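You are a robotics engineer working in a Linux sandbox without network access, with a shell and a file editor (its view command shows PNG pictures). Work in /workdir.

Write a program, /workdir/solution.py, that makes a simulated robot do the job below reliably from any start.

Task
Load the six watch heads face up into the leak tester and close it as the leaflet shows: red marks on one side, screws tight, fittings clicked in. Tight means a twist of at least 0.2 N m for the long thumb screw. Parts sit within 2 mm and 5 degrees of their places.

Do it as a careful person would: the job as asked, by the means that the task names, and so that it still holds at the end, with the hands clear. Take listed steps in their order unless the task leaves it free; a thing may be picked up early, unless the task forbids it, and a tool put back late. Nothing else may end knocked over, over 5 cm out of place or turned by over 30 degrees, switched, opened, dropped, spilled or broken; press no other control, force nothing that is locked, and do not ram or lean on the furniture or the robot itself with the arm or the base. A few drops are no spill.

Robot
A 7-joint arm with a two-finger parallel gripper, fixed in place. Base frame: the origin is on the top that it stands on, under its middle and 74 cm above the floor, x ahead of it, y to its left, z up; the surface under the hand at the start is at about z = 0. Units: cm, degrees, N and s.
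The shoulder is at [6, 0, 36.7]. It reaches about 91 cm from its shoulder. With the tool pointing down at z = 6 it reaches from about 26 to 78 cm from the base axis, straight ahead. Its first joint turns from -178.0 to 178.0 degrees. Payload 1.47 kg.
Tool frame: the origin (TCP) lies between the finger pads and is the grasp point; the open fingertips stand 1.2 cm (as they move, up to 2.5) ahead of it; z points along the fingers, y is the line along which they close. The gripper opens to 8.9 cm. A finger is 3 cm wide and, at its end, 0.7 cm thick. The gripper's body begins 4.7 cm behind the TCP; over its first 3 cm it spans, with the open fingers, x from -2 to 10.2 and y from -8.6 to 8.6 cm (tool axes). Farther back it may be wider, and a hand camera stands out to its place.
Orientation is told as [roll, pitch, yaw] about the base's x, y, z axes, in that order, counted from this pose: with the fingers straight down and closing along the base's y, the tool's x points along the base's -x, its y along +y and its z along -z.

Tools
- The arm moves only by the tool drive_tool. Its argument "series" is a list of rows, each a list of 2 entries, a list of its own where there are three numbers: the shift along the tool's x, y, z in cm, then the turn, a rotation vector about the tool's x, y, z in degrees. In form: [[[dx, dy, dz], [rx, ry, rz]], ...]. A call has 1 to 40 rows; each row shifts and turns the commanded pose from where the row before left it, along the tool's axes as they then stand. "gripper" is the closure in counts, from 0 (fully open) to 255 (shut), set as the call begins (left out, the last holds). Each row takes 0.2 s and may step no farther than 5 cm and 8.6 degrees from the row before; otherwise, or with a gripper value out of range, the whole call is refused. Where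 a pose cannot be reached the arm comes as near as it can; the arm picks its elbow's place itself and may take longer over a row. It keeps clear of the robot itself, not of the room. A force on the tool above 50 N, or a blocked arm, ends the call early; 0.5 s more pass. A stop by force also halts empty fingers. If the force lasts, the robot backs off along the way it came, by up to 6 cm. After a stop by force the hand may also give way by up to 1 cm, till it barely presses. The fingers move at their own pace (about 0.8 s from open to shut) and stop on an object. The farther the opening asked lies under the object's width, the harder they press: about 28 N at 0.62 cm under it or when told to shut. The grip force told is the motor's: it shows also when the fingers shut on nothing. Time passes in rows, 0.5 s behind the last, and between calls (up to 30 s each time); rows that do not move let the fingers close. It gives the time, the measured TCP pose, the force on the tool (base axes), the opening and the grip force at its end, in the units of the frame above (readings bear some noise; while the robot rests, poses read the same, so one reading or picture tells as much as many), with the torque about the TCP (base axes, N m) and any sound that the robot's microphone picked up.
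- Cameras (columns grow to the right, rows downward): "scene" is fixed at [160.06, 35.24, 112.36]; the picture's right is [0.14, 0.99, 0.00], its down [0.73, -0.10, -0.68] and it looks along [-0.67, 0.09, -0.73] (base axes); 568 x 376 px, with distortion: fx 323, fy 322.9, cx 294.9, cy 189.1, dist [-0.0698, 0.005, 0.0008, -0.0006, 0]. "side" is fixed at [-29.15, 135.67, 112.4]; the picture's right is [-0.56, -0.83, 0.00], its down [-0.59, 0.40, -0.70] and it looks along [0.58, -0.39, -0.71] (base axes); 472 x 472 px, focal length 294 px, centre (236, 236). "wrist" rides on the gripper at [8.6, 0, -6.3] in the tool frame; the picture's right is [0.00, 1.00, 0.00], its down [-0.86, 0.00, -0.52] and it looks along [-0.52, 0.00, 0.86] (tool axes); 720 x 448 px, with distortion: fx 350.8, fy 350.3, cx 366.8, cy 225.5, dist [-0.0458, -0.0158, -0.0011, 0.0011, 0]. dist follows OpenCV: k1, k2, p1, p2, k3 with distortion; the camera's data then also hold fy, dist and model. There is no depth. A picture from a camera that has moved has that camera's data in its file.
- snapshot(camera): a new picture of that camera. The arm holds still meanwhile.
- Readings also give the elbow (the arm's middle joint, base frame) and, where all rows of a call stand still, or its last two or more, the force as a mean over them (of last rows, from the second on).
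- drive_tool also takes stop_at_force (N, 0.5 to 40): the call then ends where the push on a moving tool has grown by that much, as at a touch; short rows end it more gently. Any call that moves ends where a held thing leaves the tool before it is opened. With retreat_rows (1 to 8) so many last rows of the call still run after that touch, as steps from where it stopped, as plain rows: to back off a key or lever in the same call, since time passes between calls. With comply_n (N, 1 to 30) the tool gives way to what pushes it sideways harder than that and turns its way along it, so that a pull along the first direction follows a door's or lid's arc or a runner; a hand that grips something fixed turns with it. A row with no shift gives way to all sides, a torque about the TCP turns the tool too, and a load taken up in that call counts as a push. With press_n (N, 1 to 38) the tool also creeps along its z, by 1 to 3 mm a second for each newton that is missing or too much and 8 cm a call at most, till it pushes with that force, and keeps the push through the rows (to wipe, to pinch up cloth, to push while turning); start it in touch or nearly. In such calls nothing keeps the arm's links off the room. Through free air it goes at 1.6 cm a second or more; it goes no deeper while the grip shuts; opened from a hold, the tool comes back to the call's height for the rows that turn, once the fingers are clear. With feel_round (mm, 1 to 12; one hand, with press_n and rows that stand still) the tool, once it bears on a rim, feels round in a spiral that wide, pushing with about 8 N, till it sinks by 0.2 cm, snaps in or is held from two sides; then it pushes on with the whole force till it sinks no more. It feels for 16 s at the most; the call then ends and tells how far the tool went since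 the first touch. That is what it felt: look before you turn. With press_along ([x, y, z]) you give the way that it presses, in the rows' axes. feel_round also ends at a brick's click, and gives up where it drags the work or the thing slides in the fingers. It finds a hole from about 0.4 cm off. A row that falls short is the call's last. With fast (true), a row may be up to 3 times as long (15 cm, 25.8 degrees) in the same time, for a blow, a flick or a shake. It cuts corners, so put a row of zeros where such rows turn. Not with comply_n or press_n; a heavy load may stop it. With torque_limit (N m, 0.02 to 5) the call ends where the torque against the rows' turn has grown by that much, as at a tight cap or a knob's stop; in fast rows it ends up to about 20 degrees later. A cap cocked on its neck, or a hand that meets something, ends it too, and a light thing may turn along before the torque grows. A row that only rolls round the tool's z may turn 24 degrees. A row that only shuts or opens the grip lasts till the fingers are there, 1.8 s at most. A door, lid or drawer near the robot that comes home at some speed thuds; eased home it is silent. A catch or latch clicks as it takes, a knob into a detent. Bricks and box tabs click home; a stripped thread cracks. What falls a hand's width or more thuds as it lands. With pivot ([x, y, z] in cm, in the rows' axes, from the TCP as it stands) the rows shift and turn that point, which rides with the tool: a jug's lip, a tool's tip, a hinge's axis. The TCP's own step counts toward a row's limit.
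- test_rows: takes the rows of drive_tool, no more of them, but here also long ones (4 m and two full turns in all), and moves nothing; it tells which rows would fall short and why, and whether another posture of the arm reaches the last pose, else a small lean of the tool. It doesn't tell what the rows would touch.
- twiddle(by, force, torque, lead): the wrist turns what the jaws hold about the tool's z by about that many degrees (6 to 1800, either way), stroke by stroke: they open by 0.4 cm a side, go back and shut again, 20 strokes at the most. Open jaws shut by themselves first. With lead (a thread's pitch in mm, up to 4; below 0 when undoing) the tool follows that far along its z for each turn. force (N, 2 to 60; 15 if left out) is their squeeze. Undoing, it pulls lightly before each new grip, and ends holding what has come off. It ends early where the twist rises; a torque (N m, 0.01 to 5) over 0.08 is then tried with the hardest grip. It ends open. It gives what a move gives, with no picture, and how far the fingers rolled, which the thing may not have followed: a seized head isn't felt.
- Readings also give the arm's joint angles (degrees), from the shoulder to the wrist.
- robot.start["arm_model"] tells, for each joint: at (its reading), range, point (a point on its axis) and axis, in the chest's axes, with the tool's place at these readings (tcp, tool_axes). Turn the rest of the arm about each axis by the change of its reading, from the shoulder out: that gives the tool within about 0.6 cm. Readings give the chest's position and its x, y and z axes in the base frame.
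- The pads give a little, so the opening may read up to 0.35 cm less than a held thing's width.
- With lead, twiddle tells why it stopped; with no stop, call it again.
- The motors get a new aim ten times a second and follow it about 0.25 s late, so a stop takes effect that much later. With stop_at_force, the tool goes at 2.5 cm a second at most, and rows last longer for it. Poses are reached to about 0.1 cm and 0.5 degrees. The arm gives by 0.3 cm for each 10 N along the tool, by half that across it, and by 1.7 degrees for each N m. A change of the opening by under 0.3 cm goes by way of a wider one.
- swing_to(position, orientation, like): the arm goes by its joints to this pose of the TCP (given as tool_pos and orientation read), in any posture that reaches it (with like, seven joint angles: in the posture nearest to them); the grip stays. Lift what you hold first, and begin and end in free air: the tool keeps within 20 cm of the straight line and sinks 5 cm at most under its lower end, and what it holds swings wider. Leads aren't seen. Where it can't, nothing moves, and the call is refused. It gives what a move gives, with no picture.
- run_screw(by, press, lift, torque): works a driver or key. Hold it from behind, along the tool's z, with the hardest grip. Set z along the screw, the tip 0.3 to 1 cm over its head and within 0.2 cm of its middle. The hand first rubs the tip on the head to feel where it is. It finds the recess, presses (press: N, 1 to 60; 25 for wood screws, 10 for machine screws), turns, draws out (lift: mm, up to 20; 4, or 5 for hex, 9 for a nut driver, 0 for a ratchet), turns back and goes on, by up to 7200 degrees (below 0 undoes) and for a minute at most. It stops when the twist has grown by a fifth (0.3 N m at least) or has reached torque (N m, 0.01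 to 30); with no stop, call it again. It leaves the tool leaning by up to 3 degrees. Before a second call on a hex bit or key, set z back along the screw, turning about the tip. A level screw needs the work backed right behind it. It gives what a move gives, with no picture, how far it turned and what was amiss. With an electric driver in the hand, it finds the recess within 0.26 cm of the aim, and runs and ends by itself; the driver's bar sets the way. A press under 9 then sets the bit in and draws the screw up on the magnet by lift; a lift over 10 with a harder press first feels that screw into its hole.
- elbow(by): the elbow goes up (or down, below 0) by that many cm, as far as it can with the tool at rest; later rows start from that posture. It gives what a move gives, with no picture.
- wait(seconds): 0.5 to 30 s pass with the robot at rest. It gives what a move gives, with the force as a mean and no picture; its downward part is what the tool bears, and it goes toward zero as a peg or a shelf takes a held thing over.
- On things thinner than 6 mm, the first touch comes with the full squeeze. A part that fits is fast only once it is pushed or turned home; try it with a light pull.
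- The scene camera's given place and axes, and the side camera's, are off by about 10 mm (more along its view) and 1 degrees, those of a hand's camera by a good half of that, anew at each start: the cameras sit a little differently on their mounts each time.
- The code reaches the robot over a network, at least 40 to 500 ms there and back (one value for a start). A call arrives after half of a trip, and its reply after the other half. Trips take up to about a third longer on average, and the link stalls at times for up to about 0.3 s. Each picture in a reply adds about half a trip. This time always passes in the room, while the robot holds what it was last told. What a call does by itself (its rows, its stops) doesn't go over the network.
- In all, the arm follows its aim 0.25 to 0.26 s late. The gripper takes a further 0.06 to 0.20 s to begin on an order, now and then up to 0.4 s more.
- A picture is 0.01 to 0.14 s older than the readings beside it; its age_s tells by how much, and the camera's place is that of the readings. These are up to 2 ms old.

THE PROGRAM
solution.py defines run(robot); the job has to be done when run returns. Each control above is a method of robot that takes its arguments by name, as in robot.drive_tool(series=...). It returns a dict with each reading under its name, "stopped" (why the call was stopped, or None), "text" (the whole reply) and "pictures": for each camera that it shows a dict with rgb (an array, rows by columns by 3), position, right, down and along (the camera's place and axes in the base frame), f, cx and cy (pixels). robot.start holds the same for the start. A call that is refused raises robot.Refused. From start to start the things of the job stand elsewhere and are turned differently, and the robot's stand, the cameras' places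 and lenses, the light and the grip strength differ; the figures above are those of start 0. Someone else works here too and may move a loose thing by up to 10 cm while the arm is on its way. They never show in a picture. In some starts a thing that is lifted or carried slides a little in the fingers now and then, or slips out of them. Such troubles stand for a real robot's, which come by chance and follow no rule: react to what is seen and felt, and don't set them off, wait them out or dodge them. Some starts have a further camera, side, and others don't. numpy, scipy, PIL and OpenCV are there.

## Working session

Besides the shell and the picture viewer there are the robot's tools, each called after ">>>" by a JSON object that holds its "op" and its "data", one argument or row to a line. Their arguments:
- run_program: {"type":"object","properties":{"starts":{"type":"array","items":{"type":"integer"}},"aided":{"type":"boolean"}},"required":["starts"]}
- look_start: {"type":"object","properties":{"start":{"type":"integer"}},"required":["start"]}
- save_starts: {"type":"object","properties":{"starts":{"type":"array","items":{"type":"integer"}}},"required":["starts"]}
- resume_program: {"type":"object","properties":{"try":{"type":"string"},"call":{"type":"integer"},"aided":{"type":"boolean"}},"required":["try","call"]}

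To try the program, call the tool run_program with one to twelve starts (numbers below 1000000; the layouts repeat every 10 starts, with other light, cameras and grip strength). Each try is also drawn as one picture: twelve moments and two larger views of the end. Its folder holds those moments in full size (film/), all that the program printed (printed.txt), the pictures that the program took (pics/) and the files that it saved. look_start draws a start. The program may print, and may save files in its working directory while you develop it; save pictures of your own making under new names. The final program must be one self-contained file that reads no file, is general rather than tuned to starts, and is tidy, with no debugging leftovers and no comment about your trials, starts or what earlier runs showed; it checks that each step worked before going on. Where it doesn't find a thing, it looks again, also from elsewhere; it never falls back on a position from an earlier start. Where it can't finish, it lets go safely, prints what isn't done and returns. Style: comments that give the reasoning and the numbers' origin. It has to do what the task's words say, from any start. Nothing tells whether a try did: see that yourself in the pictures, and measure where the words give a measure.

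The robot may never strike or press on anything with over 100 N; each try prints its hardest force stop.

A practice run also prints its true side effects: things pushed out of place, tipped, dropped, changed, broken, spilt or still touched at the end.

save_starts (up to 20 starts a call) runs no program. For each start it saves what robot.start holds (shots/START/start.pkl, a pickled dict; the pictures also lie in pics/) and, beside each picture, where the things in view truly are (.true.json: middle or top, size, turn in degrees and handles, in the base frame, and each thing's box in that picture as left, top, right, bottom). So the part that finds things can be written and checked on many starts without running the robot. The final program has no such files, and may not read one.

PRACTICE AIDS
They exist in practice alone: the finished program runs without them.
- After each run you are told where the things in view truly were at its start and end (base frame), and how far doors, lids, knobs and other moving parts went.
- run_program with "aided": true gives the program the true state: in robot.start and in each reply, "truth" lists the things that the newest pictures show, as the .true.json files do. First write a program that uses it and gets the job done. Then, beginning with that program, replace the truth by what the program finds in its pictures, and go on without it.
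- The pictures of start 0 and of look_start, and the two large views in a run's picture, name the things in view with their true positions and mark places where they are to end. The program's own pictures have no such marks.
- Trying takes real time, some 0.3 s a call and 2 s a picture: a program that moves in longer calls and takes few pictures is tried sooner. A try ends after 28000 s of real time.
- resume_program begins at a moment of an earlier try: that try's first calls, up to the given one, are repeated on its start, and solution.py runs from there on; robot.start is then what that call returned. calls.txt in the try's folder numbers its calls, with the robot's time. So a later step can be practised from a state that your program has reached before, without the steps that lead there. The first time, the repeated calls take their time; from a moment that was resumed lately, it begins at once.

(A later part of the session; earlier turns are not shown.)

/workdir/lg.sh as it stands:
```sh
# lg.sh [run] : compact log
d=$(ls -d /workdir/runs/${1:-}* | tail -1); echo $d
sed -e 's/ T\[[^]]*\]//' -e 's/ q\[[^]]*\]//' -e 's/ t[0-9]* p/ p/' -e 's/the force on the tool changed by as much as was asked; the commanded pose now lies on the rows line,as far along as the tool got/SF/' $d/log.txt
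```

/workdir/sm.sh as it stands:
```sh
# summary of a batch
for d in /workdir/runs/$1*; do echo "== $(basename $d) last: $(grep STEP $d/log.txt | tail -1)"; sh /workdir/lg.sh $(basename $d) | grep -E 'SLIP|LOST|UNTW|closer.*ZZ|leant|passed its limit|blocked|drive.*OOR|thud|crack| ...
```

>>> {"op": "run_program", "data": {
  "starts": [40,41,42,43,44,45,46,47,48,49],
  "aided": true
}}

```text
start 40: the program ran to its end; ended at 1450 s after 523 calls; force stops 0; side effects: none; picture: runs/023_start40/film.png
truly, at the start (base frame, cm): round watch rack middle [86.5, 3.1, 1.8], turned 178.0 degrees; round watch rack middle [72.1, 3.6, 1.8], turned 178.0 degrees; clear chamber tube middle [70.5, -10.9, 3.1], turned 178.0 degrees; blue chamber lid middle [86.1, -11.5, 2.2], turned 178.0 degrees; sealed watch head middle [35.6, 5.9, 1.5], turned -109.0 degrees; sealed watch head middle [28.1, 5.8, 1.5], turned -86.0 degrees; sealed watch head middle [20.6, 5.7, 1.5], turned -63.0 degrees; sealed watch head middle [35.7, -1.1, 1.5], turned -40.0 degrees; sealed watch head middle [28.2, -1.2, 1.5], turned -17.0 degrees; sealed watch head middle [20.7, -1.3, 1.5], turned 6.0 degrees; long thumb screw middle [36.7, -15.8, 4.4], turned -179.0 degrees; long thumb screw middle [31.1, -15.9, 4.4], turned -179.0 degrees; long thumb screw middle [25.5, -16.0, 4.4], turned -179.0 degrees; long thumb screw middle [19.9, -16.0, 4.4], turned -179.0 degrees; pressure gauge middle [28.3, -8.9, 2.4], turned -179.0 degrees; red bleed valve middle [35.8, -8.8, 2.3], turned -179.0 degrees
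truly, at the end (base frame, cm): round watch rack middle [51.0, -9.1, 4.2], turned -180.0 degrees; round watch rack middle [50.9, -9.0, 2.4], turned 180.0 degrees; clear chamber tube middle [51.0, -9.0, 3.7], turned -172.0 degrees; blue chamber lid middle [51.0, -9.0, 7.2], turned -180.0 degrees; sealed watch head middle [51.0, -12.0, 2.0], turned -180.0 degrees; sealed watch head middle [48.6, -7.6, 3.8], turned -96.0 degrees; sealed watch head middle [53.4, -7.7, 3.8], turned -73.0 degrees; sealed watch head middle [48.5, -7.7, 2.0], turned -50.0 degrees; sealed watch head middle [53.5, -7.6, 2.0], turned 13.0 degrees; sealed watch head middle [50.9, -11.9, 3.8], turned -77.0 degrees; long thumb screw middle [45.5, -14.4, 5.2], turned -164.0 degrees; long thumb screw middle [56.3, -3.6, 5.2], turned 143.0 degrees; long thumb screw middle [45.5, -3.6, 5.2], turned 168.0 degrees; long thumb screw middle [56.3, -14.4, 5.2], turned -172.0 degrees; pressure gauge middle [51.0, -9.0, 9.5], turned -149.0 degrees; red bleed valve middle [55.0, -9.0, 8.8], turned -122.0 degrees
ALL DONE 0

start 41: the program ran to its end; ended at 460 s after 230 calls; force stops 0; side effects: none; picture: runs/023_start41/film.png
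truly, at the start (base frame, cm): round watch rack middle [-1.4, -47.3, 1.8], turned -6.0 degrees; round watch rack middle [13.0, -48.7, 1.8], turned -6.0 degrees; clear chamber tube middle [15.4, -34.3, 3.1], turned -6.0 degrees; blue chamber lid middle [-0.1, -32.8, 2.2], turned -6.0 degrees; sealed watch head middle [51.6, -51.1, 1.5], turned 67.0 degrees; sealed watch head middle [59.1, -51.4, 1.5], turned 90.0 degrees; sealed watch head middle [66.6, -51.8, 1.5], turned 113.0 degrees; sealed watch head middle [52.0, -44.1, 1.5], turned 136.0 degrees; sealed watch head middle [59.5, -44.4, 1.5], turned 159.0 degrees; sealed watch head middle [66.9, -44.8, 1.5], turned -178.0 degrees; long thumb screw middle [51.8, -29.3, 4.4], turned -3.0 degrees; long thumb screw middle [57.4, -29.6, 4.4], turned -3.0 degrees; long thumb screw middle [63.0, -29.9, 4.4], turned -3.0 degrees; long thumb screw middle [68.6, -30.2, 4.4], turned -3.0 degrees; pressure gauge middle [59.8, -36.8, 2.4], turned -3.0 degrees; red bleed valve middle [52.3, -36.4, 2.3], turned -3.0 degrees
truly, at the end (base frame, cm): round watch rack middle [34.0, -36.0, 4.2], turned 0.0 degrees; round watch rack middle [34.1, -36.0, 2.4], turned 0.0 degrees; clear chamber tube middle [15.4, -34.3, 3.1], turned -6.0 degrees; blue chamber lid middle [-0.1, -32.8, 2.2], turned -6.0 degrees; sealed watch head middle [31.6, -37.5, 3.8], turned 30.0 degrees; sealed watch head middle [55.0, -49.5, 1.1], turned 75.0 degrees; sealed watch head middle [36.6, -37.5, 3.8], turned -178.0 degrees; long thumb screw middle [51.8, -29.3, 4.4], turned -3.0 degrees; long thumb screw middle [57.4, -29.6, 4.4], turned -3.0 degrees; long thumb screw middle [63.0, -29.9, 4.4], turned -3.0 degrees; long thumb screw middle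 [68.6, -30.2, 4.4], turned -3.0 degrees; pressure gauge middle [59.8, -36.8, 2.4], turned -3.0 degrees; red bleed valve middle [52.3, -36.4, 2.3], turned -3.0 degrees; black hand pump middle [67.3, -37.1, 4.8], turned -3.0 degrees; leak tester base middle [34.0, -36.0, 1.2], turned 0.0 degrees; fittings board middle [59.6, -41.3, 3.2], turned -3.0 degrees
Traceback (most recent call last):
  File "solution.py", line 1236, in install
    insert(holder.frame @ seat)
    ~~~~~~^^^^^^^^^^^^^^^^^^^^^
  File "solution.py", line 1259, in insert
    goal = self.bring(goal, entry, self.base)
  File "solution.py", line 1155, in bring
    self.travel(raised(tool, entry + 1.5))
    ~~~~~~~~~~~^^^^^^^^^^^^^^^^^^^^^^^^^^^
  File "solution.py", line 856, in travel
    self.check_held(way)
    ~~~~~~~~~~~~~~~^^^^^
  File "solution.py", line 872, in check_held
    raise Lost(self.held, places)
<run_path>.Lost: the watch head keeps getting away

During handling of the above exception, another exception occurred:

Traceback (most recent call last):
  File "solution.py", line 1494, in run
    steps[k][1]()
    ~~~~~~~~~~~^^
  File "solution.py", line 1408, in <lambda>
    ("the upper rack and its three heads", lambda: self.load_rack(FLOOR + RACK_STEP)),
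                                                   ~~~~~~~~~~~~~~^^^^^^^^^^^^^^^^^^^
  File "solution.py", line 1282, in load_rack
    heads = [self.stack(self.next_part(HEAD), seat, 0.3) for seat in seats]
             ~~~~~~~~~~^^^^^^^^^^^^^^^^^^^^^^^^^^^^^^^^^
  File "solution.py", line 1269, in stack
    return self.install(part, self.base, seat, insert)
           ~~~~~~~~~~~~^^^^^^^^^^^^^^^^^^^^^^^^^^^^^^^
  File "solution.py", line 1245, in install
    part.frame, part.fitted = self.hunt(part.kind, lost.places, part), False
                              ~~~~~~~~~^^^^^^^^^^^^^^^^^^^^^^^^^^^^^^
  File "solution.py", line 981, in hunt
    raise Trouble(f"a {kind.name} is nowhere to be seen")
<run_path>.Trouble: a watch head is nowhere to be seen
 ^^^^^^
  File "solution.py", line 981, in hunt
    raise Trouble(f"a {kind.name} is nowhere to be seen")
<run_path>.Trouble: a watch head is nowhere to be seen

start 42: the program ran to its end; ended at 1411 s after 517 calls; force stops 0; side effects: none; picture: runs/023_start42/film.png
truly, at the start (base frame, cm): round watch rack middle [0.7, -46.5, 1.8], turned 1.0 degrees; round watch rack middle [15.1, -46.3, 1.8], turned 1.0 degrees; clear chamber tube middle [15.9, -31.7, 3.1], turned 1.0 degrees; blue chamber lid middle [0.3, -31.9, 2.2], turned 1.0 degrees; sealed watch head middle [51.8, -50.7, 1.5], turned 68.0 degrees; sealed watch head middle [59.3, -51.1, 1.5], turned 91.0 degrees; sealed watch head middle [66.7, -51.4, 1.5], turned 114.0 degrees; sealed watch head middle [52.1, -43.8, 1.5], turned 137.0 degrees; sealed watch head middle [59.5, -44.1, 1.5], turned 160.0 degrees; sealed watch head middle [67.0, -44.4, 1.5], turned -177.0 degrees; long thumb screw middle [51.8, -29.0, 4.4],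 turned -2.0 degrees; long thumb screw middle [57.4, -29.3, 4.4], turned -2.0 degrees; long thumb screw middle [63.0, -29.5, 4.4], turned -2.0 degrees; long thumb screw middle [68.6, -29.7, 4.4], turned -2.0 degrees; pressure gauge middle [59.9, -36.4, 2.4], turned -2.0 degrees; red bleed valve middle [52.4, -36.1, 2.3], turned -2.0 degrees
truly, at the end (base frame, cm): round watch rack middle [34.0, -36.0, 4.2], turned 0.0 degrees; round watch rack middle [34.0, -36.0, 2.4], turned 0.0 degrees; clear chamber tube middle [34.0, -36.0, 3.7], turned 1.0 degrees; blue chamber lid middle [34.0, -36.1, 7.2], turned 0.0 degrees; sealed watch head middle [34.0, -33.2, 3.8], turned 50.0 degrees; long thumb screw middle [39.4, -30.6, 5.2], turned -8.0 degrees; long thumb screw middle [28.5, -41.4, 5.2], turned -105.0 degrees; long thumb screw middle [39.3, -41.4, 5.2], turned -44.0 degrees; long thumb screw middle [28.6, -30.6, 5.2], turned -57.0 degrees; pressure gauge middle [34.0, -36.1, 9.5], turned 17.0 degrees; red bleed valve middle [30.0, -36.1, 8.9], turned -53.0 degrees; black hand pump middle [38.0, -36.1, 11.4], turned -22.0 degrees; leak tester base middle [34.0, -36.0, 1.2], turned 0.0 degrees; leak tester leaflet middle [40.9, -9.5, 13.3], turned 3.0 degrees; fittings board middle [59.7, -40.8, 3.2], turned -2.0 degrees; chamber parts board middle [7.8, -38.6, 0.3], turned 1.0 degrees
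ALL DONE 0

start 43: the program ran to its end; ended at 1696 s after 600 calls; force stops 0; side effects: none; picture: runs/023_start43/film.png
truly, at the start (base frame, cm): round watch rack middle [86.7, 3.6, 1.8], turned 179.0 degrees; round watch rack middle [72.3, 3.9, 1.8], turned 179.0 degrees; clear chamber tube middle [71.0, -10.6, 3.1], turned 179.0 degrees; blue chamber lid middle [86.6, -11.0, 2.2], turned 179.0 degrees; sealed watch head middle [35.0, 5.2, 1.5], turned -110.0 degrees; sealed watch head middle [27.5, 5.2, 1.5], turned -87.0 degrees; sealed watch head middle [20.0, 5.2, 1.5], turned -64.0 degrees; sealed watch head middle [35.0, -1.8, 1.5], turned -41.0 degrees; sealed watch head middle [27.5, -1.8, 1.5], turned -18.0 degrees; sealed watch head middle [20.0, -1.8, 1.5], turned 5.0 degrees; long thumb screw middle [35.9, -16.5, 4.4], turned -180.0 degrees; long thumb screw middle [30.3, -16.5, 4.4], turned -180.0 degrees; long thumb screw middle [24.7, -16.5, 4.4], turned -180.0 degrees; long thumb screw middle [19.1, -16.5, 4.4], turned -180.0 degrees; pressure gauge middle [27.5, -9.5, 2.4], turned -180.0 degrees; red bleed valve middle [35.0, -9.5, 2.3], turned -180.0 degrees
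truly, at the end (base frame, cm): round watch rack middle [50.9, -9.0, 4.2], turned -180.0 degrees; round watch rack middle [50.9, -9.0, 2.4], turned -180.0 degrees; clear chamber tube middle [50.9, -9.0, 3.7], turned 179.0 degrees; blue chamber lid middle [51.0, -9.0, 7.2], turned -180.0 degrees; sealed watch head middle [50.9, -11.8, 2.0], turned -179.0 degrees; sealed watch head middle [48.3, -7.6, 3.8], turned -98.0 degrees; sealed watch head middle [53.3, -7.5, 3.8], turned -74.0 degrees; sealed watch head middle [48.5, -7.5, 2.0], turned -51.0 degrees; sealed watch head middle [53.4, -7.5, 2.0], turned 12.0 degrees; sealed watch head middle [50.8, -11.8, 3.8], turned -86.0 degrees; long thumb screw middle [45.5, -14.4, 5.2], turned -179.0 degrees; long thumb screw middle [56.3, -3.6, 5.2], turned 126.0 degrees; long thumb screw middle [45.5, -3.6, 5.2], turned 165.0 degrees; long thumb screw middle [56.3, -14.4, 5.2], turned 175.0 degrees; pressure gauge middle [51.0, -9.0, 9.5], turned -139.0 degrees; red bleed valve middle [55.0, -9.0, 8.8], turned -121.0 degrees
ALL DONE 2

start 44: the program ran to its end; ended at 1448 s after 512 calls; force stops 0; side effects: none; picture: runs/023_start44/film.png
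truly, at the start (base frame, cm): round watch rack middle [87.1, 0.7, 1.8], turned 179.0 degrees; round watch rack middle [72.7, 0.8, 1.8], turned 179.0 degrees; clear chamber tube middle [71.6, -13.8, 3.1], turned 179.0 degrees; blue chamber lid middle [87.2, -13.9, 2.2], turned 179.0 degrees; sealed watch head middle [35.4, 6.2, 1.5], turned -114.0 degrees; sealed watch head middle [27.9, 6.7, 1.5], turned -91.0 degrees; sealed watch head middle [20.4, 7.2, 1.5], turned -68.0 degrees; sealed watch head middle [34.9, -0.8, 1.5], turned -45.0 degrees; sealed watch head middle [27.4, -0.3, 1.5], turned -22.0 degrees; sealed watch head middle [19.9, 0.2, 1.5], turned 1.0 degrees; long thumb screw middle [34.9, -15.5, 4.4], turned 176.0 degrees; long thumb screw middle [29.3, -15.1, 4.4], turned 176.0 degrees; pressure gauge middle [26.9, -8.0, 2.4], turned 176.0 degrees; red bleed valve middle [34.4, -8.4, 2.3], turned 176.0 degrees; black hand pump middle [19.5, -7.5, 4.8], turned 176.0 degrees
truly, at the end (base frame, cm): round watch rack middle [51.0, -9.0, 4.2], turned -180.0 degrees; round watch rack middle [51.0, -9.0, 2.4], turned -180.0 degrees; clear chamber tube middle [51.0, -9.0, 3.7], turned -170.0 degrees; blue chamber lid middle [51.0, -9.0, 7.2], turned -180.0 degrees; sealed watch head middle [51.1, -11.8, 2.0], turned 177.0 degrees; long thumb screw middle [56.4, -3.6, 5.2], turned 146.0 degrees; long thumb screw middle [45.6, -3.6, 5.2], turned 170.0 degrees; long thumb screw middle [56.4, -14.4, 5.2], turned 175.0 degrees; pressure gauge middle [27.0, -7.9, 2.4], turned 176.0 degrees; red bleed valve middle [34.4, -8.4, 2.3], turned 176.0 degrees; black hand pump middle [11.6, -10.0, 1.1], turned -128.0 degrees; fittings board middle [27.3, -3.4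, 3.2], turned 176.0 degrees; yellow lead middle [6.8, -17.7, 0.2]; yellow plug middle [9.1, -29.3, 0.5], turned -180.0 degrees; black lead middle [-3.2, -17.7, 0.2]; yellow plug middle [4.5, -29.4, 0.5], turned 180.0 degrees
# === STEP 8 the pump call 408 ^^^^^^^^
  File "solution.py", line 1397, in insert
    raise Trouble(f"the {kind.name} does not click in")
<run_path>.Trouble: the hand pump does not click in

start 45: the program ran to its end; ended at 1394 s after 517 calls; force stops 0; side effects: none; picture: runs/023_start45/film.png
truly, at the start (base frame, cm): round watch rack middle [45.8, -61.4, 1.8], turned 93.0 degrees; round watch rack middle [45.1, -47.0, 1.8], turned 93.0 degrees; clear chamber tube middle [30.5, -46.7, 3.1], turned 93.0 degrees; blue chamber lid middle [31.2, -62.3, 2.2], turned 93.0 degrees; sealed watch head middle [51.8, -8.9, 1.5], turned 162.0 degrees; sealed watch head middle [51.5, -1.4, 1.5], turned -175.0 degrees; sealed watch head middle [51.2, 6.1, 1.5], turned -152.0 degrees; sealed watch head middle [44.8, -9.2, 1.5], turned -129.0 degrees; sealed watch head middle [44.5, -1.7, 1.5], turned -106.0 degrees; sealed watch head middle [44.2, 5.8, 1.5], turned -83.0 degrees; long thumb screw middle [30.2, -10.8, 4.4], turned 92.0 degrees; long thumb screw middle [29.9, -5.2, 4.4], turned 92.0 degrees; long thumb screw middle [29.7, 0.4, 4.4], turned 92.0 degrees; long thumb screw middle [29.4, 6.0, 4.4], turned 92.0 degrees; pressure gauge middle [36.8, -2.1, 2.4], turned 92.0 degrees; red bleed valve middle [37.1, -9.6, 2.3], turned 92.0 degrees
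truly, at the end (base frame, cm): round watch rack middle [36.0, -26.0, 4.2], turned 90.0 degrees; round watch rack middle [36.0, -26.0, 2.4], turned 90.0 degrees; clear chamber tube middle [36.0, -26.0, 3.7], turned 132.0 degrees; blue chamber lid middle [36.0, -26.0, 7.2], turned 90.0 degrees; sealed watch head middle [37.5, -28.5, 2.0], turned 132.0 degrees; sealed watch head middle [33.2, -26.0, 3.8], turned 156.0 degrees; sealed watch head middle [33.1, -25.9, 2.0], turned -93.0 degrees; long thumb screw middle [30.6, -20.6, 5.2], turned 94.0 degrees; long thumb screw middle [41.3, -31.4, 5.2], turned -6.0 degrees; long thumb screw middle [41.4, -20.6, 5.2], turned 40.0 degrees; long thumb screw middle [30.5, -31.4, 5.2], turned -11.0 degrees; pressure gauge middle [36.0, -26.0, 9.5], turned 24.0 degrees; red bleed valve middle [36.0, -30.0, 8.9], turned 46.0 degrees; black hand pump middle [36.0, -22.0, 11.4], turned 41.0 degrees; leak tester base middle [36.0, -26.0, 1.2], turned 90.0 degrees; fittings board middle [41.3, -1.9, 3.2], turned 93.0 degrees
ALL DONE 1

start 46: the program ran to its end; ended at 1765 s after 610 calls; force stops 0; side effects: none; picture: runs/023_start46/film.png
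truly, at the start (base frame, cm): round watch rack middle [84.9, 1.5, 1.8], turned -178.0 degrees; round watch rack middle [70.5, 1.0, 1.8], turned -178.0 degrees; clear chamber tube middle [70.0, -13.6, 3.1], turned -178.0 degrees; blue chamber lid middle [85.6, -13.1, 2.2], turned -178.0 degrees; sealed watch head middle [35.0, 5.2, 1.5], turned -110.0 degrees; sealed watch head middle [27.5, 5.2, 1.5], turned -87.0 degrees; sealed watch head middle [20.0, 5.2, 1.5], turned -64.0 degrees; sealed watch head middle [35.0, -1.8, 1.5], turned -41.0 degrees; sealed watch head middle [27.5, -1.8, 1.5], turned -18.0 degrees; sealed watch head middle [20.0, -1.8, 1.5], turned 5.0 degrees; long thumb screw middle [35.9, -16.5, 4.4], turned -180.0 degrees; long thumb screw middle [30.3, -16.5, 4.4], turned -180.0 degrees; long thumb screw middle [24.7, -16.5, 4.4], turned -180.0 degrees; pressure gauge middle [27.5, -9.5, 2.4], turned -180.0 degrees; red bleed valve middle [35.0, -9.5, 2.3], turned -180.0 degrees; black hand pump middle [20.0, -9.5, 4.8], turned -180.0 degrees
truly, at the end (base frame, cm): round watch rack middle [50.9, -9.0, 4.2], turned 179.0 degrees; round watch rack middle [50.9, -9.0, 2.4], turned -180.0 degrees; clear chamber tube middle [51.0, -9.0, 3.7], turned -168.0 degrees; blue chamber lid middle [51.0, -9.1, 7.2], turned -180.0 degrees; sealed watch head middle [51.0, -11.9, 2.0], turned -179.0 degrees; sealed watch head middle [48.4, -7.6, 3.8], turned -178.0 degrees; sealed watch head middle [53.4, -7.7, 3.8], turned -73.0 degrees; sealed watch head middle [48.4, -7.5, 2.0], turned -50.0 degrees; sealed watch head middle [53.5, -7.5, 2.0], turned 13.0 degrees; sealed watch head middle [50.8, -11.8, 3.8], turned -63.0 degrees; long thumb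 screw middle [45.6, -14.4, 5.2], turned -162.0 degrees; long thumb screw middle [56.4, -3.6, 5.2], turned 139.0 degrees; long thumb screw middle [45.6, -3.6, 5.2], turned 168.0 degrees; long thumb screw middle [56.4, -14.4, 5.2], turned -176.0 degrees; pressure gauge middle [27.4, -9.5, 2.4], turned 180.0 degrees; red bleed valve middle [41.0, -15.5, 0.8], turned -15.0 degrees
# === STEP 9 the bleed valve call 473 ^^^^^
  File "solution.py", line 981, in hunt
    raise Trouble(f"a {kind.name} is nowhere to be seen")
<run_path>.Trouble: a bleed valve is nowhere to be seen

start 47: the program ran to its end; ended at 1335 s after 500 calls; force stops 0; side effects: none; picture: runs/023_start47/film.png
truly, at the start (base frame, cm): round watch rack middle [76.0, -9.8, 1.8], turned 139.0 degrees; round watch rack middle [65.1, -0.4, 1.8], turned 139.0 degrees; clear chamber tube middle [54.8, -10.8, 3.1], turned 139.0 degrees; blue chamber lid middle [66.6, -21.0, 2.2], turned 139.0 degrees; sealed watch head middle [40.7, 31.8, 1.5], turned -155.0 degrees; sealed watch head middle [35.4, 37.1, 1.5], turned -132.0 degrees; sealed watch head middle [30.1, 42.4, 1.5], turned -109.0 degrees; sealed watch head middle [35.7, 26.9, 1.5], turned -86.0 degrees; sealed watch head middle [30.4, 32.2, 1.5], turned -63.0 degrees; sealed watch head middle [25.1, 37.5, 1.5], turned -40.0 degrees; long thumb screw middle [26.0, 15.8, 4.4], turned 135.0 degrees; long thumb screw middle [22.0, 19.8, 4.4], turned 135.0 degrees; pressure gauge middle [25.0, 26.7, 2.4], turned 135.0 degrees; red bleed valve middle [30.3, 21.4, 2.3], turned 135.0 degrees; black hand pump middle [19.7, 32.0, 4.8], turned 135.0 degrees; fittings board middle [28.1, 29.9, 3.2], turned 135.0 degrees
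truly, at the end (base frame, cm): round watch rack middle [43.9, 7.0, 4.2], turned 135.0 degrees; round watch rack middle [43.9, 7.0, 2.4], turned 135.0 degrees; clear chamber tube middle [43.8, 7.0, 3.7], turned 172.0 degrees; blue chamber lid middle [43.9, 7.0, 7.2], turned 135.0 degrees; sealed watch head middle [41.9, 5.0, 2.0], turned -140.0 degrees; sealed watch head middle [43.2, 9.8, 3.8], turned -107.0 degrees; sealed watch head middle [46.8, 6.3, 3.8], turned 176.0 degrees; sealed watch head middle [43.1, 9.8, 2.0], turned -51.0 degrees; sealed watch head middle [46.6, 6.2, 2.0], turned -127.0 degrees; sealed watch head middle [42.0, 5.0, 3.8], turned -36.0 degrees; long thumb screw middle [36.2, 7.0, 5.2], turned 127.0 degrees; long thumb screw middle [51.5, 6.9, 5.2], turned 18.0 degrees; long thumb screw middle [43.9, 14.6, 5.2], turned 66.0 degrees; long thumb screw middle [43.8, -0.6, 5.2], turned 32.0 degrees; pressure gauge middle [43.9, 7.0, 9.5], turned 60.0 degrees; red bleed valve middle [46.6, 4.2, 8.9], turned 65.0 degrees
ALL DONE 0

start 48: the program ran to its end; ended at 1306 s after 473 calls; force stops 0; side effects: none; picture: runs/023_start48/film.png
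truly, at the start (base frame, cm): round watch rack middle [86.4, 3.3, 1.8], turned -179.0 degrees; round watch rack middle [72.0, 3.1, 1.8], turned -179.0 degrees; clear chamber tube middle [71.2, -11.5, 3.1], turned -179.0 degrees; blue chamber lid middle [86.8, -11.3, 2.2], turned -179.0 degrees; sealed watch head middle [34.1, 6.5, 1.5], turned -105.0 degrees; sealed watch head middle [26.6, 5.9, 1.5], turned -82.0 degrees; sealed watch head middle [19.2, 5.3, 1.5], turned -59.0 degrees; sealed watch head middle [34.7, -0.4, 1.5], turned -36.0 degrees; sealed watch head middle [27.2, -1.1, 1.5], turned -13.0 degrees; sealed watch head middle [19.7, -1.7, 1.5], turned 10.0 degrees; long thumb screw middle [36.8, -15.0, 4.4], turned -175.0 degrees; long thumb screw middle [31.2, -15.5, 4.4], turned -175.0 degrees; long thumb screw middle [25.6, -15.9, 4.4], turned -175.0 degrees; long thumb screw middle [20.1, -16.4, 4.4], turned -175.0 degrees; pressure gauge middle [27.9, -8.7, 2.4], turned -175.0 degrees; red bleed valve middle [35.3, -8.1, 2.3], turned -175.0 degrees
truly, at the end (base frame, cm): round watch rack middle [51.0, -9.0, 4.2], turned -180.0 degrees; round watch rack middle [50.9, -9.0, 2.4], turned -180.0 degrees; clear chamber tube middle [50.9, -9.0, 3.7], turned 180.0 degrees; blue chamber lid middle [51.0, -9.0, 7.2], turned -180.0 degrees; long thumb screw middle [45.6, -14.4, 5.2], turned -162.0 degrees; long thumb screw middle [56.4, -3.6, 5.2], turned 140.0 degrees; long thumb screw middle [45.6, -3.6, 5.2], turned -176.0 degrees; long thumb screw middle [56.4, -14.4, 5.2], turned -173.0 degrees; pressure gauge middle [51.0, -9.0, 9.5], turned -155.0 degrees; red bleed valve middle [55.0, -9.0, 8.8], turned -115.0 degrees; black hand pump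 middle [47.0, -9.0, 11.4], turned -155.0 degrees; leak tester base middle [51.0, -9.0, 1.2], turned -180.0 degrees; leak tester leaflet middle [41.7, -38.9, 13.3], turned 179.0 degrees; fittings board middle [27.5, -4.3, 3.2], turned -175.0 degrees; chamber parts board middle [79.3, -4.6, 0.3], turned -179.0 degrees
ALL DONE 1

start 49: the program ran to its end; ended at 1517 s after 546 calls; force stops 0; side effects: none; picture: runs/023_start49/film.png
truly, at the start (base frame, cm): round watch rack middle [83.6, 2.0, 1.8], turned -170.0 degrees; round watch rack middle [69.4, -0.6, 1.8], turned -170.0 degrees; clear chamber tube middle [71.0, -15.1, 3.1], turned -170.0 degrees; blue chamber lid middle [86.4, -12.3, 2.2], turned -170.0 degrees; sealed watch head middle [36.1, 6.7, 1.5], turned -110.0 degrees; sealed watch head middle [28.6, 6.7, 1.5], turned -87.0 degrees; sealed watch head middle [21.1, 6.6, 1.5], turned -64.0 degrees; sealed watch head middle [36.2, -0.3, 1.5], turned -41.0 degrees; sealed watch head middle [28.7, -0.3, 1.5], turned -18.0 degrees; sealed watch head middle [21.2, -0.4, 1.5], turned 5.0 degrees; long thumb screw middle [37.1, -15.0, 4.4], turned -180.0 degrees; long thumb screw middle [31.5, -15.0, 4.4], turned -180.0 degrees; pressure gauge middle [28.7, -8.0, 2.4], turned -180.0 degrees; red bleed valve middle [36.2, -8.0, 2.3], turned -180.0 degrees; black hand pump middle [21.2, -8.1, 4.8], turned -180.0 degrees; leak tester base middle [51.0, -9.0, 1.2], turned 180.0 degrees
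truly, at the end (base frame, cm): round watch rack middle [51.0, -9.0, 4.2], turned -179.0 degrees; round watch rack middle [51.0, -9.1, 2.4], turned -180.0 degrees; clear chamber tube middle [51.0, -9.0, 3.7], turned -159.0 degrees; blue chamber lid middle [51.0, -9.0, 7.2], turned -180.0 degrees; sealed watch head middle [51.0, -11.9, 2.0], turned -180.0 degrees; long thumb screw middle [56.4, -3.6, 5.2], turned 141.0 degrees; long thumb screw middle [45.6, -3.7, 5.2], turned 172.0 degrees; long thumb screw middle [56.4, -14.4, 5.2], turned -171.0 degrees; pressure gauge middle [28.7, -8.0, 2.4], turned -180.0 degrees; red bleed valve middle [36.2, -8.0, 2.3], turned -180.0 degrees; black hand pump middle [14.2, -13.4, 1.4], turned -93.0 degrees; fittings board middle [28.7, -3.5, 3.2], turned -180.0 degrees; yellow lead middle [6.8, -17.7, 0.2]; yellow plug middle [9.1, -29.3, 0.5], turned -180.0 degrees; black lead middle [-3.2, -17.7, 0.2]; yellow plug middle [4.5, -29.4, 0.5], turned 180.0 degrees
# === STEP 8 the pump call 443 ^^^^^^^^
  File "solution.py", line 1397, in insert
    raise Trouble(f"the {kind.name} does not click in")
<run_path>.Trouble: the hand pump does not click in
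```

```bash
cd /workdir; sh sm.sh 023
```

```text
== 023_start40 last: # === STEP 10 the gauge call 501
== 023_start41 last:     ("the upper rack and its three heads", lambda: self.load_rack(FLOOR + RACK_STEP)),
# SLIP watch head [[ 49.48, -43.72,   0.  ]), [ 63.07, -50.41,   0.  ])]
# LOST watch head
    raise Trouble(f"a {kind.name} is nowhere to be seen")
<run_path>.Trouble: a watch head is nowhere to be seen
== 023_start42 last: # === STEP 10 the gauge call 492
== 023_start43 last: # === STEP 10 the gauge call 575
# SLIP watch head [[20.15, -1.76,  0.  ])]
# LOST watch head
== 023_start44 last: # === STEP 8 the pump call 408
132 drive {n12} p[32.46,5.46,10.39] o[0.0,5.7,-163.7] F[0.0,-0.5,0.1] w8.89 OOR: row 9 (row 9: the arm would meet the robots body; short by 1.8 cm and 3.0 degrees)
# UNTWIST [-25.3, -5.4, 45.9, 172.3, 30.5, 6.7, -25.8]
    raise Trouble(f"the {kind.name} does not click in")
<run_path>.Trouble: the hand pump does not click in
498 drive {n14} p[19.58,-7.5,13.9] o[0.3,-4.9,150.2] F[0.4,-0.4,-0.1] w2.33 OOR: row 13 (row 13: the arm would meet the robots body; short by 0.3 cm and 0.0 degrees)
# UNTWIST [13.3, -80.6, -75.1, 181.2, -72.1, 84.0, 43.8]
== 023_start45 last: # === STEP 10 the gauge call 493
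# LOST watch head
== 023_start46 last: # === STEP 9 the bleed valve call 473
142 drive {n1} p[27.49,4.94,9.34] o[0.1,-0.1,-169.8] F[0.1,-0.6,0.1] w4.61 stops so far: 1 | stopped in row 1: the arm was blocked (arm near the robots body); the commanded pose is now the m
143 drive {n14,sf6} p[27.54,5.05,8.47] o[0.1,-0.1,-169.8] F[-0.4,0.1,-0.2] w4.61 stops so far: 2 | stopped in row 4: the arm was blocked (arm near the robots body); the commanded pose is now
# LOST watch head
482 drive {n16} p[50.68,-9.48,21.91] o[-0.2,-0.3,168.3] F[0.2,0.5,0.0] w0.02 heard: thud | stops so far: 2 | stopped in row 12: the held thing left the tool; the commanded pose is now the me
# SLIP bleed valve [[49.92, -9.65,  0.  ]), [39.9 , -9.95,  0.  ]), [34.96, -9.6 ,  0.  ])]
# LOST bleed valve
# UNTWIST [69.0, 37.6, -63.4, 144.1, 175.3, -5.6, -101.5]
# UNTWIST [-18.9, 1.7, 6.5, 159.7, -105.0, 25.6, 147.2]
# LOST bleed valve
# UNTWIST [63.3, 23.8, -29.6, 161.6, 91.8, -33.4, 2.7]
# UNTWIST [-16.4, -10.1, 17.9, 167.0, -94.6, 35.0, 147.7]
# UNTWIST [153.0, -23.7, -139.4, 159.9, 77.1, -49.1, -8.2]
# UNTWIST [84.1, 17.5, -101.3, 164.6, -57.1, -1.2, 97.9]
    raise Trouble(f"a {kind.name} is nowhere to be seen")
<run_path>.Trouble: a bleed valve is nowhere to be seen
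== 023_start47 last: # === STEP 10 the gauge call 473
== 023_start48 last: # === STEP 10 the gauge call 453
137 drive {n12} p[33.9,3.93,10.98] o[-0.4,4.9,-165.5] F[-0.4,0.5,0.1] w8.88 OOR: row 8 (row 8: the arm would meet the robots body; short by 1.8 cm and 3.0 degrees)
# UNTWIST [-106.2, 12.2, 100.6, 168.0, -46.1, 13.8, 24.4]
== 023_start49 last: # === STEP 8 the pump call 443
# LOST watch head
# UNTWIST [114.3, -9.1, -116.3, 163.0, -32.5, 15.1, -50.6]
    raise Trouble(f"the {kind.name} does not click in")
<run_path>.Trouble: the hand pump does not click in
531 drive {n13} p[20.89,-7.94,14.39] o[0.4,-2.5,150.0] F[-1.3,0.9,0.3] w2.31 OOR: row 12 (row 12: the arm would meet the robots body; short by 0.4 cm and 0.0 degrees)
# UNTWIST [11.4, -70.6, -68.1, 181.2, -67.0, 72.2, 42.1]
```

```bash
cd /workdir; sh lg.sh 023_start44 | awk '/STEP 8/,0' | grep -v '#T.*screw' | cut -c1-250 | head -70
```

```text
# === STEP 8 the pump call 408
409 snap
# spot lid <[51.11 -8.88  5.6 ] y-179.2 l0.0 m1.00 n113> [0.05 0.06 0.  ]
# plan hand pump 18.89
410 drive {n11} p[19.99,-7.85,15.53] o[-0.1,-14.9,149.9] F[0.6,-0.1,-0.2] w3.88 
411 snap
# spot hand pump <[19.53 -7.38  0.8 ] y-0.0 l0.0 m0.89 n92> [0.05 0.13 0.  ]
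412 drive {n1,g152} p[20.01,-7.85,15.53] o[-0.1,-14.9,149.9] F[0.3,0.2,0.2] w3.59 
413 drive {n1} p[20.11,-7.73,12.0] o[-0.1,-15.0,150.0] F[-0.4,-0.3,-0.3] w3.59 
414 drive {n7,sf6} p[20.19,-7.73,9.43] o[-0.1,-14.9,149.9] F[0.0,0.6,-0.2] w3.59 
415 drive {n1,g255} p[20.19,-7.73,9.44] o[-0.1,-14.9,150.0] F[0.7,1.0,0.8] w2.37 
416 drive {n3} p[20.05,-7.77,11.42] o[-0.1,-14.9,150.0] F[0.0,0.0,-0.8] w2.37 
417 drive {n13} p[47.85,-9.0,18.26] o[-0.3,-14.7,170.8] F[0.1,0.3,-0.1] w2.37 
418 snap
# held <[46.85 -8.83  9.42] y20.7 l2.6 m0.87 n78> [ 0.35  0.04 -0.22] [ 0.   -2.81 -0.  ]
# spot lid <[51.07 -8.91  5.6 ] y-179.4 l0.0 m1.00 n98> [-0.04 -0.03  0.  ]
419 drive {n1} p[47.8,-9.01,18.59] o[0.0,-12.3,170.7] F[0.0,-0.3,-0.9] w2.37 
420 drive {n3} p[47.8,-9.08,17.42] o[-0.2,-12.0,170.7] F[0.2,0.5,0.1] w2.37 
421 drive {n1} p[47.78,-9.09,17.54] o[-0.2,-11.9,170.7] F[-0.5,0.0,-0.4] w2.37 
422 drive {n1} p[47.75,-8.96,17.49] o[-0.2,-11.9,170.7] F[0.0,0.5,0.3] w2.37 
# sink [0.01 0.06 1.14]
423 drive {n16,sf4} p[47.76,-8.97,16.94] o[-0.2,-11.9,170.7] F[0.3,0.3,-0.4] w2.37 stopped in row 8: SF
# sink [0.02 0.05 0.59]
424 drive {n10,sf4} p[47.76,-8.97,16.94] o[-0.2,-12.0,170.7] F[-0.4,0.2,0.2] w2.37 stopped in row 3: SF
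# sink [0.   0.05 0.59]
425 drive {n10,press_n: 18,feel_round: 3} p[47.88,-9.09,16.57] o[-0.2,-11.9,171.0] F[1.0,2.1,7.4] w2.34 the tool went since the first touch: [-0.04,-0.11,-0.38]
426 drive {n3} p[47.68,-9.15,16.56] o[-0.4,-11.7,170.5] F[0.6,0.4,3.5] w2.34 
427 drive {n10,press_n: 18} p[48.05,-9.32,16.51] o[-0.2,-11.6,170.5] F[-0.6,-0.5,17.9] w2.36 
428 drive {n6} p[47.75,-9.21,16.5] o[0.1,-11.7,170.4] F[0.6,-1.2,7.3] w2.33 
429 drive {n3} p[47.74,-9.21,16.5] o[0.1,-11.8,170.4] F[-0.2,-1.0,7.2] w2.33 
# pressed [ 0.01 -0.23  0.15] []
430 drive {n16,sf4} p[47.52,-9.13,17.53] o[0.0,-12.1,170.4] F[-0.5,0.4,-0.7] w2.33 
431 drive {n3} p[47.54,-9.13,17.53] o[0.0,-12.1,170.4] F[0.1,-0.7,0.0] w2.33 
432 snap
# held <[46.84 -8.92  8.48] y20.5 l0.9 m0.67 n78> [ 0.14 -0.16 -0.15] [-0.   -1.09 -0.  ]
433 drive {n1} p[47.57,-9.05,17.18] o[-0.3,-11.3,170.5] F[0.4,1.2,0.2] w2.33 
434 drive {n1} p[47.69,-9.13,17.17] o[-0.3,-11.3,170.5] F[-0.2,0.2,-0.1] w2.33 
# sink [-0.07  0.07  0.66]
435 drive {n11,sf4} p[47.73,-9.24,16.49] o[-0.3,-11.4,170.5] F[0.2,-0.3,0.6] w2.33 stopped in row 10: SF
# sink [-0.04 -0.03 -0.01]
436 drive {n10,press_n: 18} p[48.16,-9.32,16.49] o[-0.3,-10.7,170.5] F[-0.8,1.2,18.2] w2.33 
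437 drive {n6} p[47.87,-9.26,16.44] o[-0.2,-10.9,170.5] F[1.0,1.1,8.1] w2.33 
438 drive {n3} p[47.86,-9.26,16.44] o[-0.2,-10.9,170.5] F[0.2,0.4,8.2] w2.33 
439 drive {n10,press_n: 18} p[48.12,-9.35,16.38] o[-0.2,-10.7,170.5] F[-1.3,-0.1,18.4] w2.33 
440 drive {n6} p[47.89,-9.32,16.32] o[-0.4,-10.9,170.6] F[-0.4,0.4,9.4] w2.33 
441 drive {n3} p[47.89,-9.33,16.32] o[-0.3,-10.9,170.6] F[-0.9,0.7,10.1] w2.33 
# pressed [ 0.19 -0.14 -0.19] []
442 drive {n16,sf4} p[47.63,-9.3,17.48] o[-0.3,-11.2,170.6] F[0.1,0.3,0.0] w2.33 
443 snap
# held <[46.98 -8.97  8.47] y20.5 l0.5 m0.68 n76> [ 0.09 -0.04  0.03] [ 0.   -0.69 -0.  ]
444 drive {n1} p[47.56,-9.17,17.25] o[0.0,-10.6,171.1] F[0.2,1.1,-0.2] w2.33 
445 drive {n1} p[47.73,-9.2,17.27] o[0.0,-10.5,171.0] F[0.2,-0.6,0.0] w2.33 
446 drive {n1} p[47.82,-9.17,17.26] o[0.0,-10.5,171.0] F[0.3,0.8,0.1] w2.33 
# sink [0.09 0.01 0.77]
447 drive {n12,sf4} p[47.77,-9.11,16.35] o[0.0,-10.6,171.0] F[-0.6,0.3,-0.3] w2.33 stopped in row 12: SF
# sink [ 0.03  0.07 -0.13]
448 drive {n10,press_n: 18} p[48.31,-9.23,16.29] o[-0.1,-9.9,171.1] F[-0.4,0.4,16.5] w2.33 
449 drive {n5} p[48.02,-9.2,16.26] o[0.0,-10.1,171.0] F[-0.2,-1.3,8.8] w2.33 
450 drive {n3} p[48.01,-9.18,16.26] o[0.0,-10.2,171.0] F[-0.1,-1.0,8.3] w2.33 
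451 drive {n10,press_n: 18} p[48.27,-9.15,16.21] o[-0.2,-9.9,171.1] F[1.2,0.5,17.8] w2.33 
452 drive {n6} p[47.98,-9.14,16.18] o[-0.2,-10.1,171.1] F[0.2,-0.5,8.8] w2.33 
453 drive {n3} p[47.98,-9.14,16.18] o[-0.2,-10.2,171.0] F[0.3,-0.3,9.6] w2.33 
# pressed [ 0.3   0.07 -0.31] []
454 drive {n16,sf4} p[47.67,-9.07,17.29] o[-0.2,-10.6,171.0] F[-0.2,0.1,-0.3] w2.33 
455 drive {n3} p[47.65,-9.04,17.37] o[-0.2,-10.6,171.0] F[0.5,0.5,0.2] w2.33 
456 snap
# held <[46.99 -8.82  8.49] y21.0 l0.7 m0.74 n76> [0.12 0.06 0.14] [-0.   -0.88  0.  ]
457 drive {n1} p[47.42,-8.91,17.07] o[0.1,-9.9,170.5] F[-0.1,0.3,-0.2] w2.33 
458 drive {n1} p[47.54,-8.99,17.07] o[0.1,-9.9,170.5] F[0.7,0.1,-0.1] w2.33 
459 drive {n1} p[47.63,-8.96,17.04] o[0.1,-9.9,170.5] F[0.1,0.0,-0.7] w2.33 
```

```bash
cd /workdir; for s in 40 42 43 45 46 47 48; do echo "== $s"; sh lg.sh 023_start$s | awk '/STEP 8/,/STEP 9/' | grep -E 'held|press|sink|plan|g255' | sed -e 's/the tool went since the first touch//' | cut -c1-170; done
```

```text
== 40
# plan hand pump 15.00
419 drive {n1,g255} p[21.29,-9.37,9.49] o[0.2,-14.9,150.0] F[0.5,0.8,0.4] w2.36 
# held <[46.73 -9.01  9.62] y20.4 l1.9 m0.87 n77> [ 0.27  0.   -0.14] [ 0.   -2.14  0.  ]
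# sink [ 0.03 -0.04  1.23]
# sink [ 0.04 -0.05  0.67]
# sink [ 0.07 -0.05  0.68]
429 drive {n10,press_n: 18,feel_round: 3} p[47.58,-9.21,16.56] o[0.4,-12.6,171.0] F[-0.1,-0.3,6.3] w2.32 : [-0.08,0.02,-0.4]
431 drive {n10,press_n: 18} p[47.73,-9.26,16.48] o[0.4,-12.0,170.3] F[-0.1,-0.4,15.5] w2.32 
# pressed [ 0.02 -0.13  0.17] []
# held <[46.55 -9.13  8.31] y20.3 l2.2 m0.74 n76> [ 0.29 -0.03 -0.38] [-0.   -2.26  0.  ]
# sink [-0.09  0.04  0.6 ]
# sink [-0.03 -0.   -0.22]
443 drive {n10,press_n: 18} p[47.98,-9.27,16.46] o[0.3,-10.4,170.3] F[0.0,0.4,17.9] w2.32 
446 drive {n10,press_n: 18} p[48.03,-9.27,16.38] o[0.5,-10.1,170.3] F[-0.1,1.0,18.3] w2.32 
# pressed [ 0.16 -0.05 -0.38] []
# held <[46.96 -9.09  7.74] y20.3 l0.0 m0.65 n74> [ 0.06 -0.   -0.56] [ 0.   -0.44  0.  ]
# sink [0.07 0.04 0.76]
# sink [ 0.03 -0.04 -0.45]
456 drive {n10,press_n: 18} p[48.11,-9.25,16.26] o[0.3,-9.8,170.3] F[-0.4,-0.3,18.1] w2.32 
459 drive {n10,press_n: 18} p[48.04,-9.3,16.22] o[0.3,-9.7,170.3] F[0.2,0.2,15.9] w2.32 
# pressed [ 0.33 -0.12 -1.09] []
# held <[46.84 -9.14  7.26] y20.3 l1.2 m0.57 n72> [ 0.2  -0.01 -0.31] [-0.   -1.37  0.  ]
# sink [-0.17  0.16  0.72]
# sink [-0.23  0.1  -0.31]
468 drive {n10,press_n: 18} p[47.55,-9.16,15.27] o[0.2,-9.2,170.3] F[-5.9,0.1,17.2] w2.32 heard: snap
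# pressed [ 0.01  0.02 -2.33] ['snap']
== 42
# plan hand pump 5.00
453 drive {n1,g255} p[67.03,-36.53,9.1] o[0.0,4.8,150.0] F[0.7,-0.2,-0.3] w2.34 
# held <[ 37.81 -35.93   9.39] y-20.1 l0.6 m0.87 n61> [ 0.06 -0.02 -0.21] [ 0.   -0.51  0.  ]
# sink [-0.01  0.02  1.09]
# sink [-0.    0.04 -0.25]
# pressed [-0.    0.04 -0.25] ['snap']
== 43
# plan hand pump 15.00
472 drive {n1,g255} p[20.48,-9.78,9.4] o[0.0,-14.8,149.9] F[0.2,-0.6,0.2] w2.35 
# held <[46.7  -9.03  9.5 ] y19.7 l2.7 m0.94 n78> [ 0.38  0.01 -0.31] [-0.   -3.02  0.  ]
# sink [-0.01 -0.05  1.19]
# sink [ 0.07 -0.04  0.53]
# sink [ 0.07 -0.04  0.53]
483 drive {n10,press_n: 18,feel_round: 3} p[47.83,-8.99,16.61] o[0.3,-11.5,169.9] F[-1.3,-0.4,8.0] w2.34 : [0.21,0.07,-0.34]
485 drive {n10,press_n: 18} p[48.14,-9.03,16.53] o[0.1,-10.9,169.9] F[0.6,-1.2,16.2] w2.34 
# pressed [0.39 0.02 0.14] []
# held <[46.91 -8.82  8.53] y20.0 l2.5 m0.77 n73> [ 0.34  0.03 -0.07] [ 0.   -2.62  0.  ]
# sink [-0.18  0.03  0.58]
# sink [-0.04  0.04  0.01]
498 drive {n10,press_n: 18} p[47.97,-9.05,16.51] o[0.0,-8.9,170.0] F[-0.9,-0.1,17.9] w2.34 
501 drive {n10,press_n: 18} p[47.97,-9.07,16.48] o[0.0,-8.8,170.0] F[-0.1,0.0,19.1] w2.34 
# pressed [ 0.26  0.01 -0.02] []
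# held <[46.7  -8.72  8.6 ] y20.0 l2.7 m0.74 n72> [ 0.33 -0.   -0.07] [-0.   -2.46  0.  ]
# sink [0.03 0.01 0.75]
# sink [-0.04  0.03 -0.11]
511 drive {n10,press_n: 18} p[47.99,-9.08,16.46] o[-0.1,-6.6,170.0] F[0.0,0.8,17.0] w2.34 
514 drive {n10,press_n: 18} p[47.98,-9.12,16.43] o[-0.1,-6.4,170.0] F[0.6,-0.4,15.7] w2.34 
# pressed [ 0.3  -0.07 -0.19] []
# held <[47.01 -8.85  7.89] y20.0 l1.9 m0.70 n74> [ 0.2  -0.03 -0.56] [ 0.   -1.51  0.  ]
# sink [-0.06  0.16  0.63]
# sink [-0.02  0.29 -0.4 ]
526 drive {n10,press_n: 18} p[47.86,-8.91,16.39] o[-0.2,-4.9,170.1] F[0.9,0.6,17.9] w2.34 
529 drive {n10,press_n: 18} p[47.76,-8.94,16.32] o[0.0,-5.0,170.1] F[0.5,0.5,16.4] w2.34 
# pressed [ 0.06  0.09 -0.82] []
# held <[46.86 -8.64  7.45] y20.1 l0.0 m0.58 n72> [-0.07 -0.07 -0.29] [-0.    0.51  0.  ]
# sink [-0.1  -0.    0.68]
# sink [-0.23  0.05 -0.44]
542 drive {n10,press_n: 18} p[47.36,-9.04,15.45] o[0.1,-5.8,170.2] F[-5.7,1.8,18.0] w2.34 heard: snap
# pressed [-0.07  0.02 -2.02] ['snap']
== 45
# plan hand pump 0.00
453 drive {n1,g255} p[36.52,5.41,9.06] o[0.1,0.0,-169.9] F[-0.3,-0.1,0.4] w2.35 
# held <[ 35.98 -21.8    9.72] y-50.3 l1.5 m0.85 n66> [ 0.19  0.   -0.05] [ 0.   -1.63  0.  ]
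# sink [ 0.02 -0.01  1.15]
# sink [ 0.12 -0.01  0.78]
# sink [0.1  0.01 0.77]
463 drive {n10,press_n: 18,feel_round: 3} p[36.08,-22.07,15.59] o[-0.6,1.9,139.9] F[1.0,-0.8,1.3] w2.32 : [-0.21,-0.01,-0.93] | heard: snap | stopped in row 10: it sank a
# pressed [ 0.04 -0.01 -0.17] ['snap']
== 46
# plan hand pump 15.00
455 drive {n1,g255} p[20.47,-9.69,9.43] o[0.0,-14.8,149.8] F[0.0,-0.6,-1.0] w2.36 stops so far: 2
# held <[46.81 -8.9   9.63] y20.6 l0.8 m0.80 n82> [ 0.12  0.08 -0.04] [-0.   -0.96  0.  ]
# sink [-0.06 -0.03  1.09]
# sink [-0.02 -0.05  0.72]
# sink [-0.1   0.   -0.13]
# pressed [-0.1   0.   -0.13] ['snap']
== 47
# plan hand pump 0.00
432 drive {n1,g255} p[19.71,31.82,9.05] o[-0.2,0.0,-109.9] F[0.7,-0.9,-0.2] w2.34 
# held <[40.89  9.86  9.59] y-55.3 l1.5 m0.98 n62> [ 0.18  0.08 -0.14] [ 0.   -1.56 -0.  ]
# sink [ 0.03 -0.03  1.16]
# sink [ 0.   -0.08  0.64]
# sink [ 0.04 -0.01 -0.2 ]
# pressed [ 0.04 -0.01 -0.2 ] ['snap']
== 48
# plan hand pump 15.00
414 drive {n1,g255} p[20.84,-9.62,9.47] o[0.0,-14.9,150.0] F[0.0,0.3,0.2] w2.33 
# held <[46.74 -9.09  9.69] y20.5 l1.5 m0.95 n79> [ 0.23  0.02 -0.1 ] [ 0.   -1.84 -0.  ]
# sink [0.01 0.05 1.17]
# sink [0.06 0.05 0.72]
# sink [0.03 0.05 0.72]
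424 drive {n10,press_n: 18,feel_round: 3} p[47.51,-9.13,16.0] o[-0.4,-13.0,170.7] F[0.3,1.9,0.5] w2.33 : [-0.15,-0.07,-0.98] | heard: snap | stopped in row 10: it sank an
# pressed [ 0.01  0.01 -0.24] ['snap']
```

```bash
cd /workdir; sh lg.sh 023_start49 | awk '/STEP 8/,0' | grep -E 'held|press|sink|plan|g255|#T.*pump' | sed -e 's/the tool went since the first touch//' | cut -c1-170 | head -40; sh lg.sh 023_start44 | awk '/STEP 8/,0' | grep -E '#T.*pump'
```

```text
# plan hand pump 15.00
450 drive {n1,g255} p[21.69,-8.34,9.44] o[0.0,-15.0,150.0] F[0.3,-0.1,-0.2] w2.39 
#T black hand pump [47.2, -8.9, 13.8] yaw -159.0 tilt 0 z [9.9, 17.8]
# held <[46.85 -8.81  9.7 ] y20.6 l2.5 m0.96 n83> [ 0.35 -0.02 -0.19] [ 0.   -2.76 -0.  ]
# sink [0.03 0.04 1.14]
# sink [ 0.06 -0.03  0.64]
# sink [ 0.08 -0.02  0.65]
459 drive {n10,press_n: 18,feel_round: 3} p[47.74,-9.07,16.55] o[0.2,-12.1,169.1] F[-1.2,-0.8,8.0] w2.31 : [-0.03,0.04,-0.38]
461 drive {n10,press_n: 18} p[48.05,-9.03,16.52] o[-0.2,-11.6,170.2] F[0.0,0.4,17.7] w2.31 
# pressed [0.22 0.05 0.2 ] []
#T black hand pump [47.1, -8.9, 13.3] yaw -157.0 tilt 2 z [9.3, 17.3]
# held <[46.75 -8.84  8.42] y20.2 l1.6 m0.76 n80> [ 0.24  0.05 -0.29] [ 0.   -1.85 -0.  ]
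# sink [-0.1  -0.02  0.71]
# sink [-0.06 -0.   -0.11]
473 drive {n10,press_n: 18} p[48.07,-9.11,16.47] o[0.1,-10.2,170.6] F[-0.4,0.1,17.1] w2.31 
476 drive {n10,press_n: 18} p[47.95,-9.08,16.37] o[0.0,-10.3,170.6] F[-0.2,-0.4,16.9] w2.31 
# pressed [ 0.05 -0.02 -0.34] []
#T black hand pump [47.1, -8.9, 13.5] yaw -156.0 tilt 3 z [9.5, 17.6]
# held <[46.72 -8.85  8.42] y20.6 l1.9 m0.75 n81> [ 0.22 -0.01  0.01] [ 0.   -1.64 -0.  ]
# sink [0.11 0.   0.82]
# sink [ 0.07 -0.09 -0.31]
486 drive {n10,press_n: 18} p[48.11,-9.1,16.3] o[0.1,-8.4,170.6] F[-0.7,-0.7,17.8] w2.31 
489 drive {n10,press_n: 18} p[48.19,-9.19,16.22] o[-0.1,-8.4,170.7] F[0.2,-0.3,18.2] w2.31 
# pressed [ 0.42 -0.11 -0.43] []
#T black hand pump [47.5, -9.1, 13.5] yaw -156.0 tilt 3 z [9.4, 17.5]
# held <[47.19 -8.99  7.65] y20.6 l1.1 m0.71 n76> [ 0.16 -0.01 -0.59] [ 0.   -1.21 -0.  ]
# sink [-0.07  0.11  0.81]
# sink [-0.13  0.12 -0.49]
498 drive {n10,press_n: 18} p[47.95,-8.96,16.14] o[0.0,-7.3,170.6] F[-0.4,-0.8,17.9] w2.31 
501 drive {n10,press_n: 18} p[47.9,-8.96,16.07] o[0.0,-7.5,170.6] F[-0.1,-0.5,17.2] w2.31 
# pressed [ 0.26  0.07 -1.2 ] []
# held <[46.85 -8.81  7.08] y20.6 l2.0 m0.68 n73> [ 0.24  0.01 -0.39] [ 0.   -1.69 -0.  ]
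# sink [-0.24  0.05  0.7 ]
# sink [-0.35 -0.09 -0.31]
510 drive {n10,press_n: 18} p[47.7,-9.13,16.05] o[0.0,-5.5,170.6] F[-0.6,-0.4,17.1] w2.31 
513 drive {n10,press_n: 18} p[47.65,-9.1,15.97] o[0.1,-5.6,170.5] F[0.3,-0.1,16.6] w2.31 
# pressed [-0.06 -0.06 -1.71] []
#T black hand pump [46.9, -8.9, 13.4] yaw -156.0 tilt 4 z [9.3, 17.4]
# held <[46.48 -8.82  6.68] y20.5 l2.6 m0.68 n71> [ 0.37 -0.02 -0.2 ] [ 0.   -2.43 -0.  ]
# sink [-0.1  -0.01  0.68]
#T black hand pump [19.5, -7.3, 10.6] yaw -176.0 tilt 5 z [6.5, 14.7]
#T black hand pump [11.6, -10.0, 1.1] yaw -128.0 tilt 88 z [-0.7, 2.9]
```

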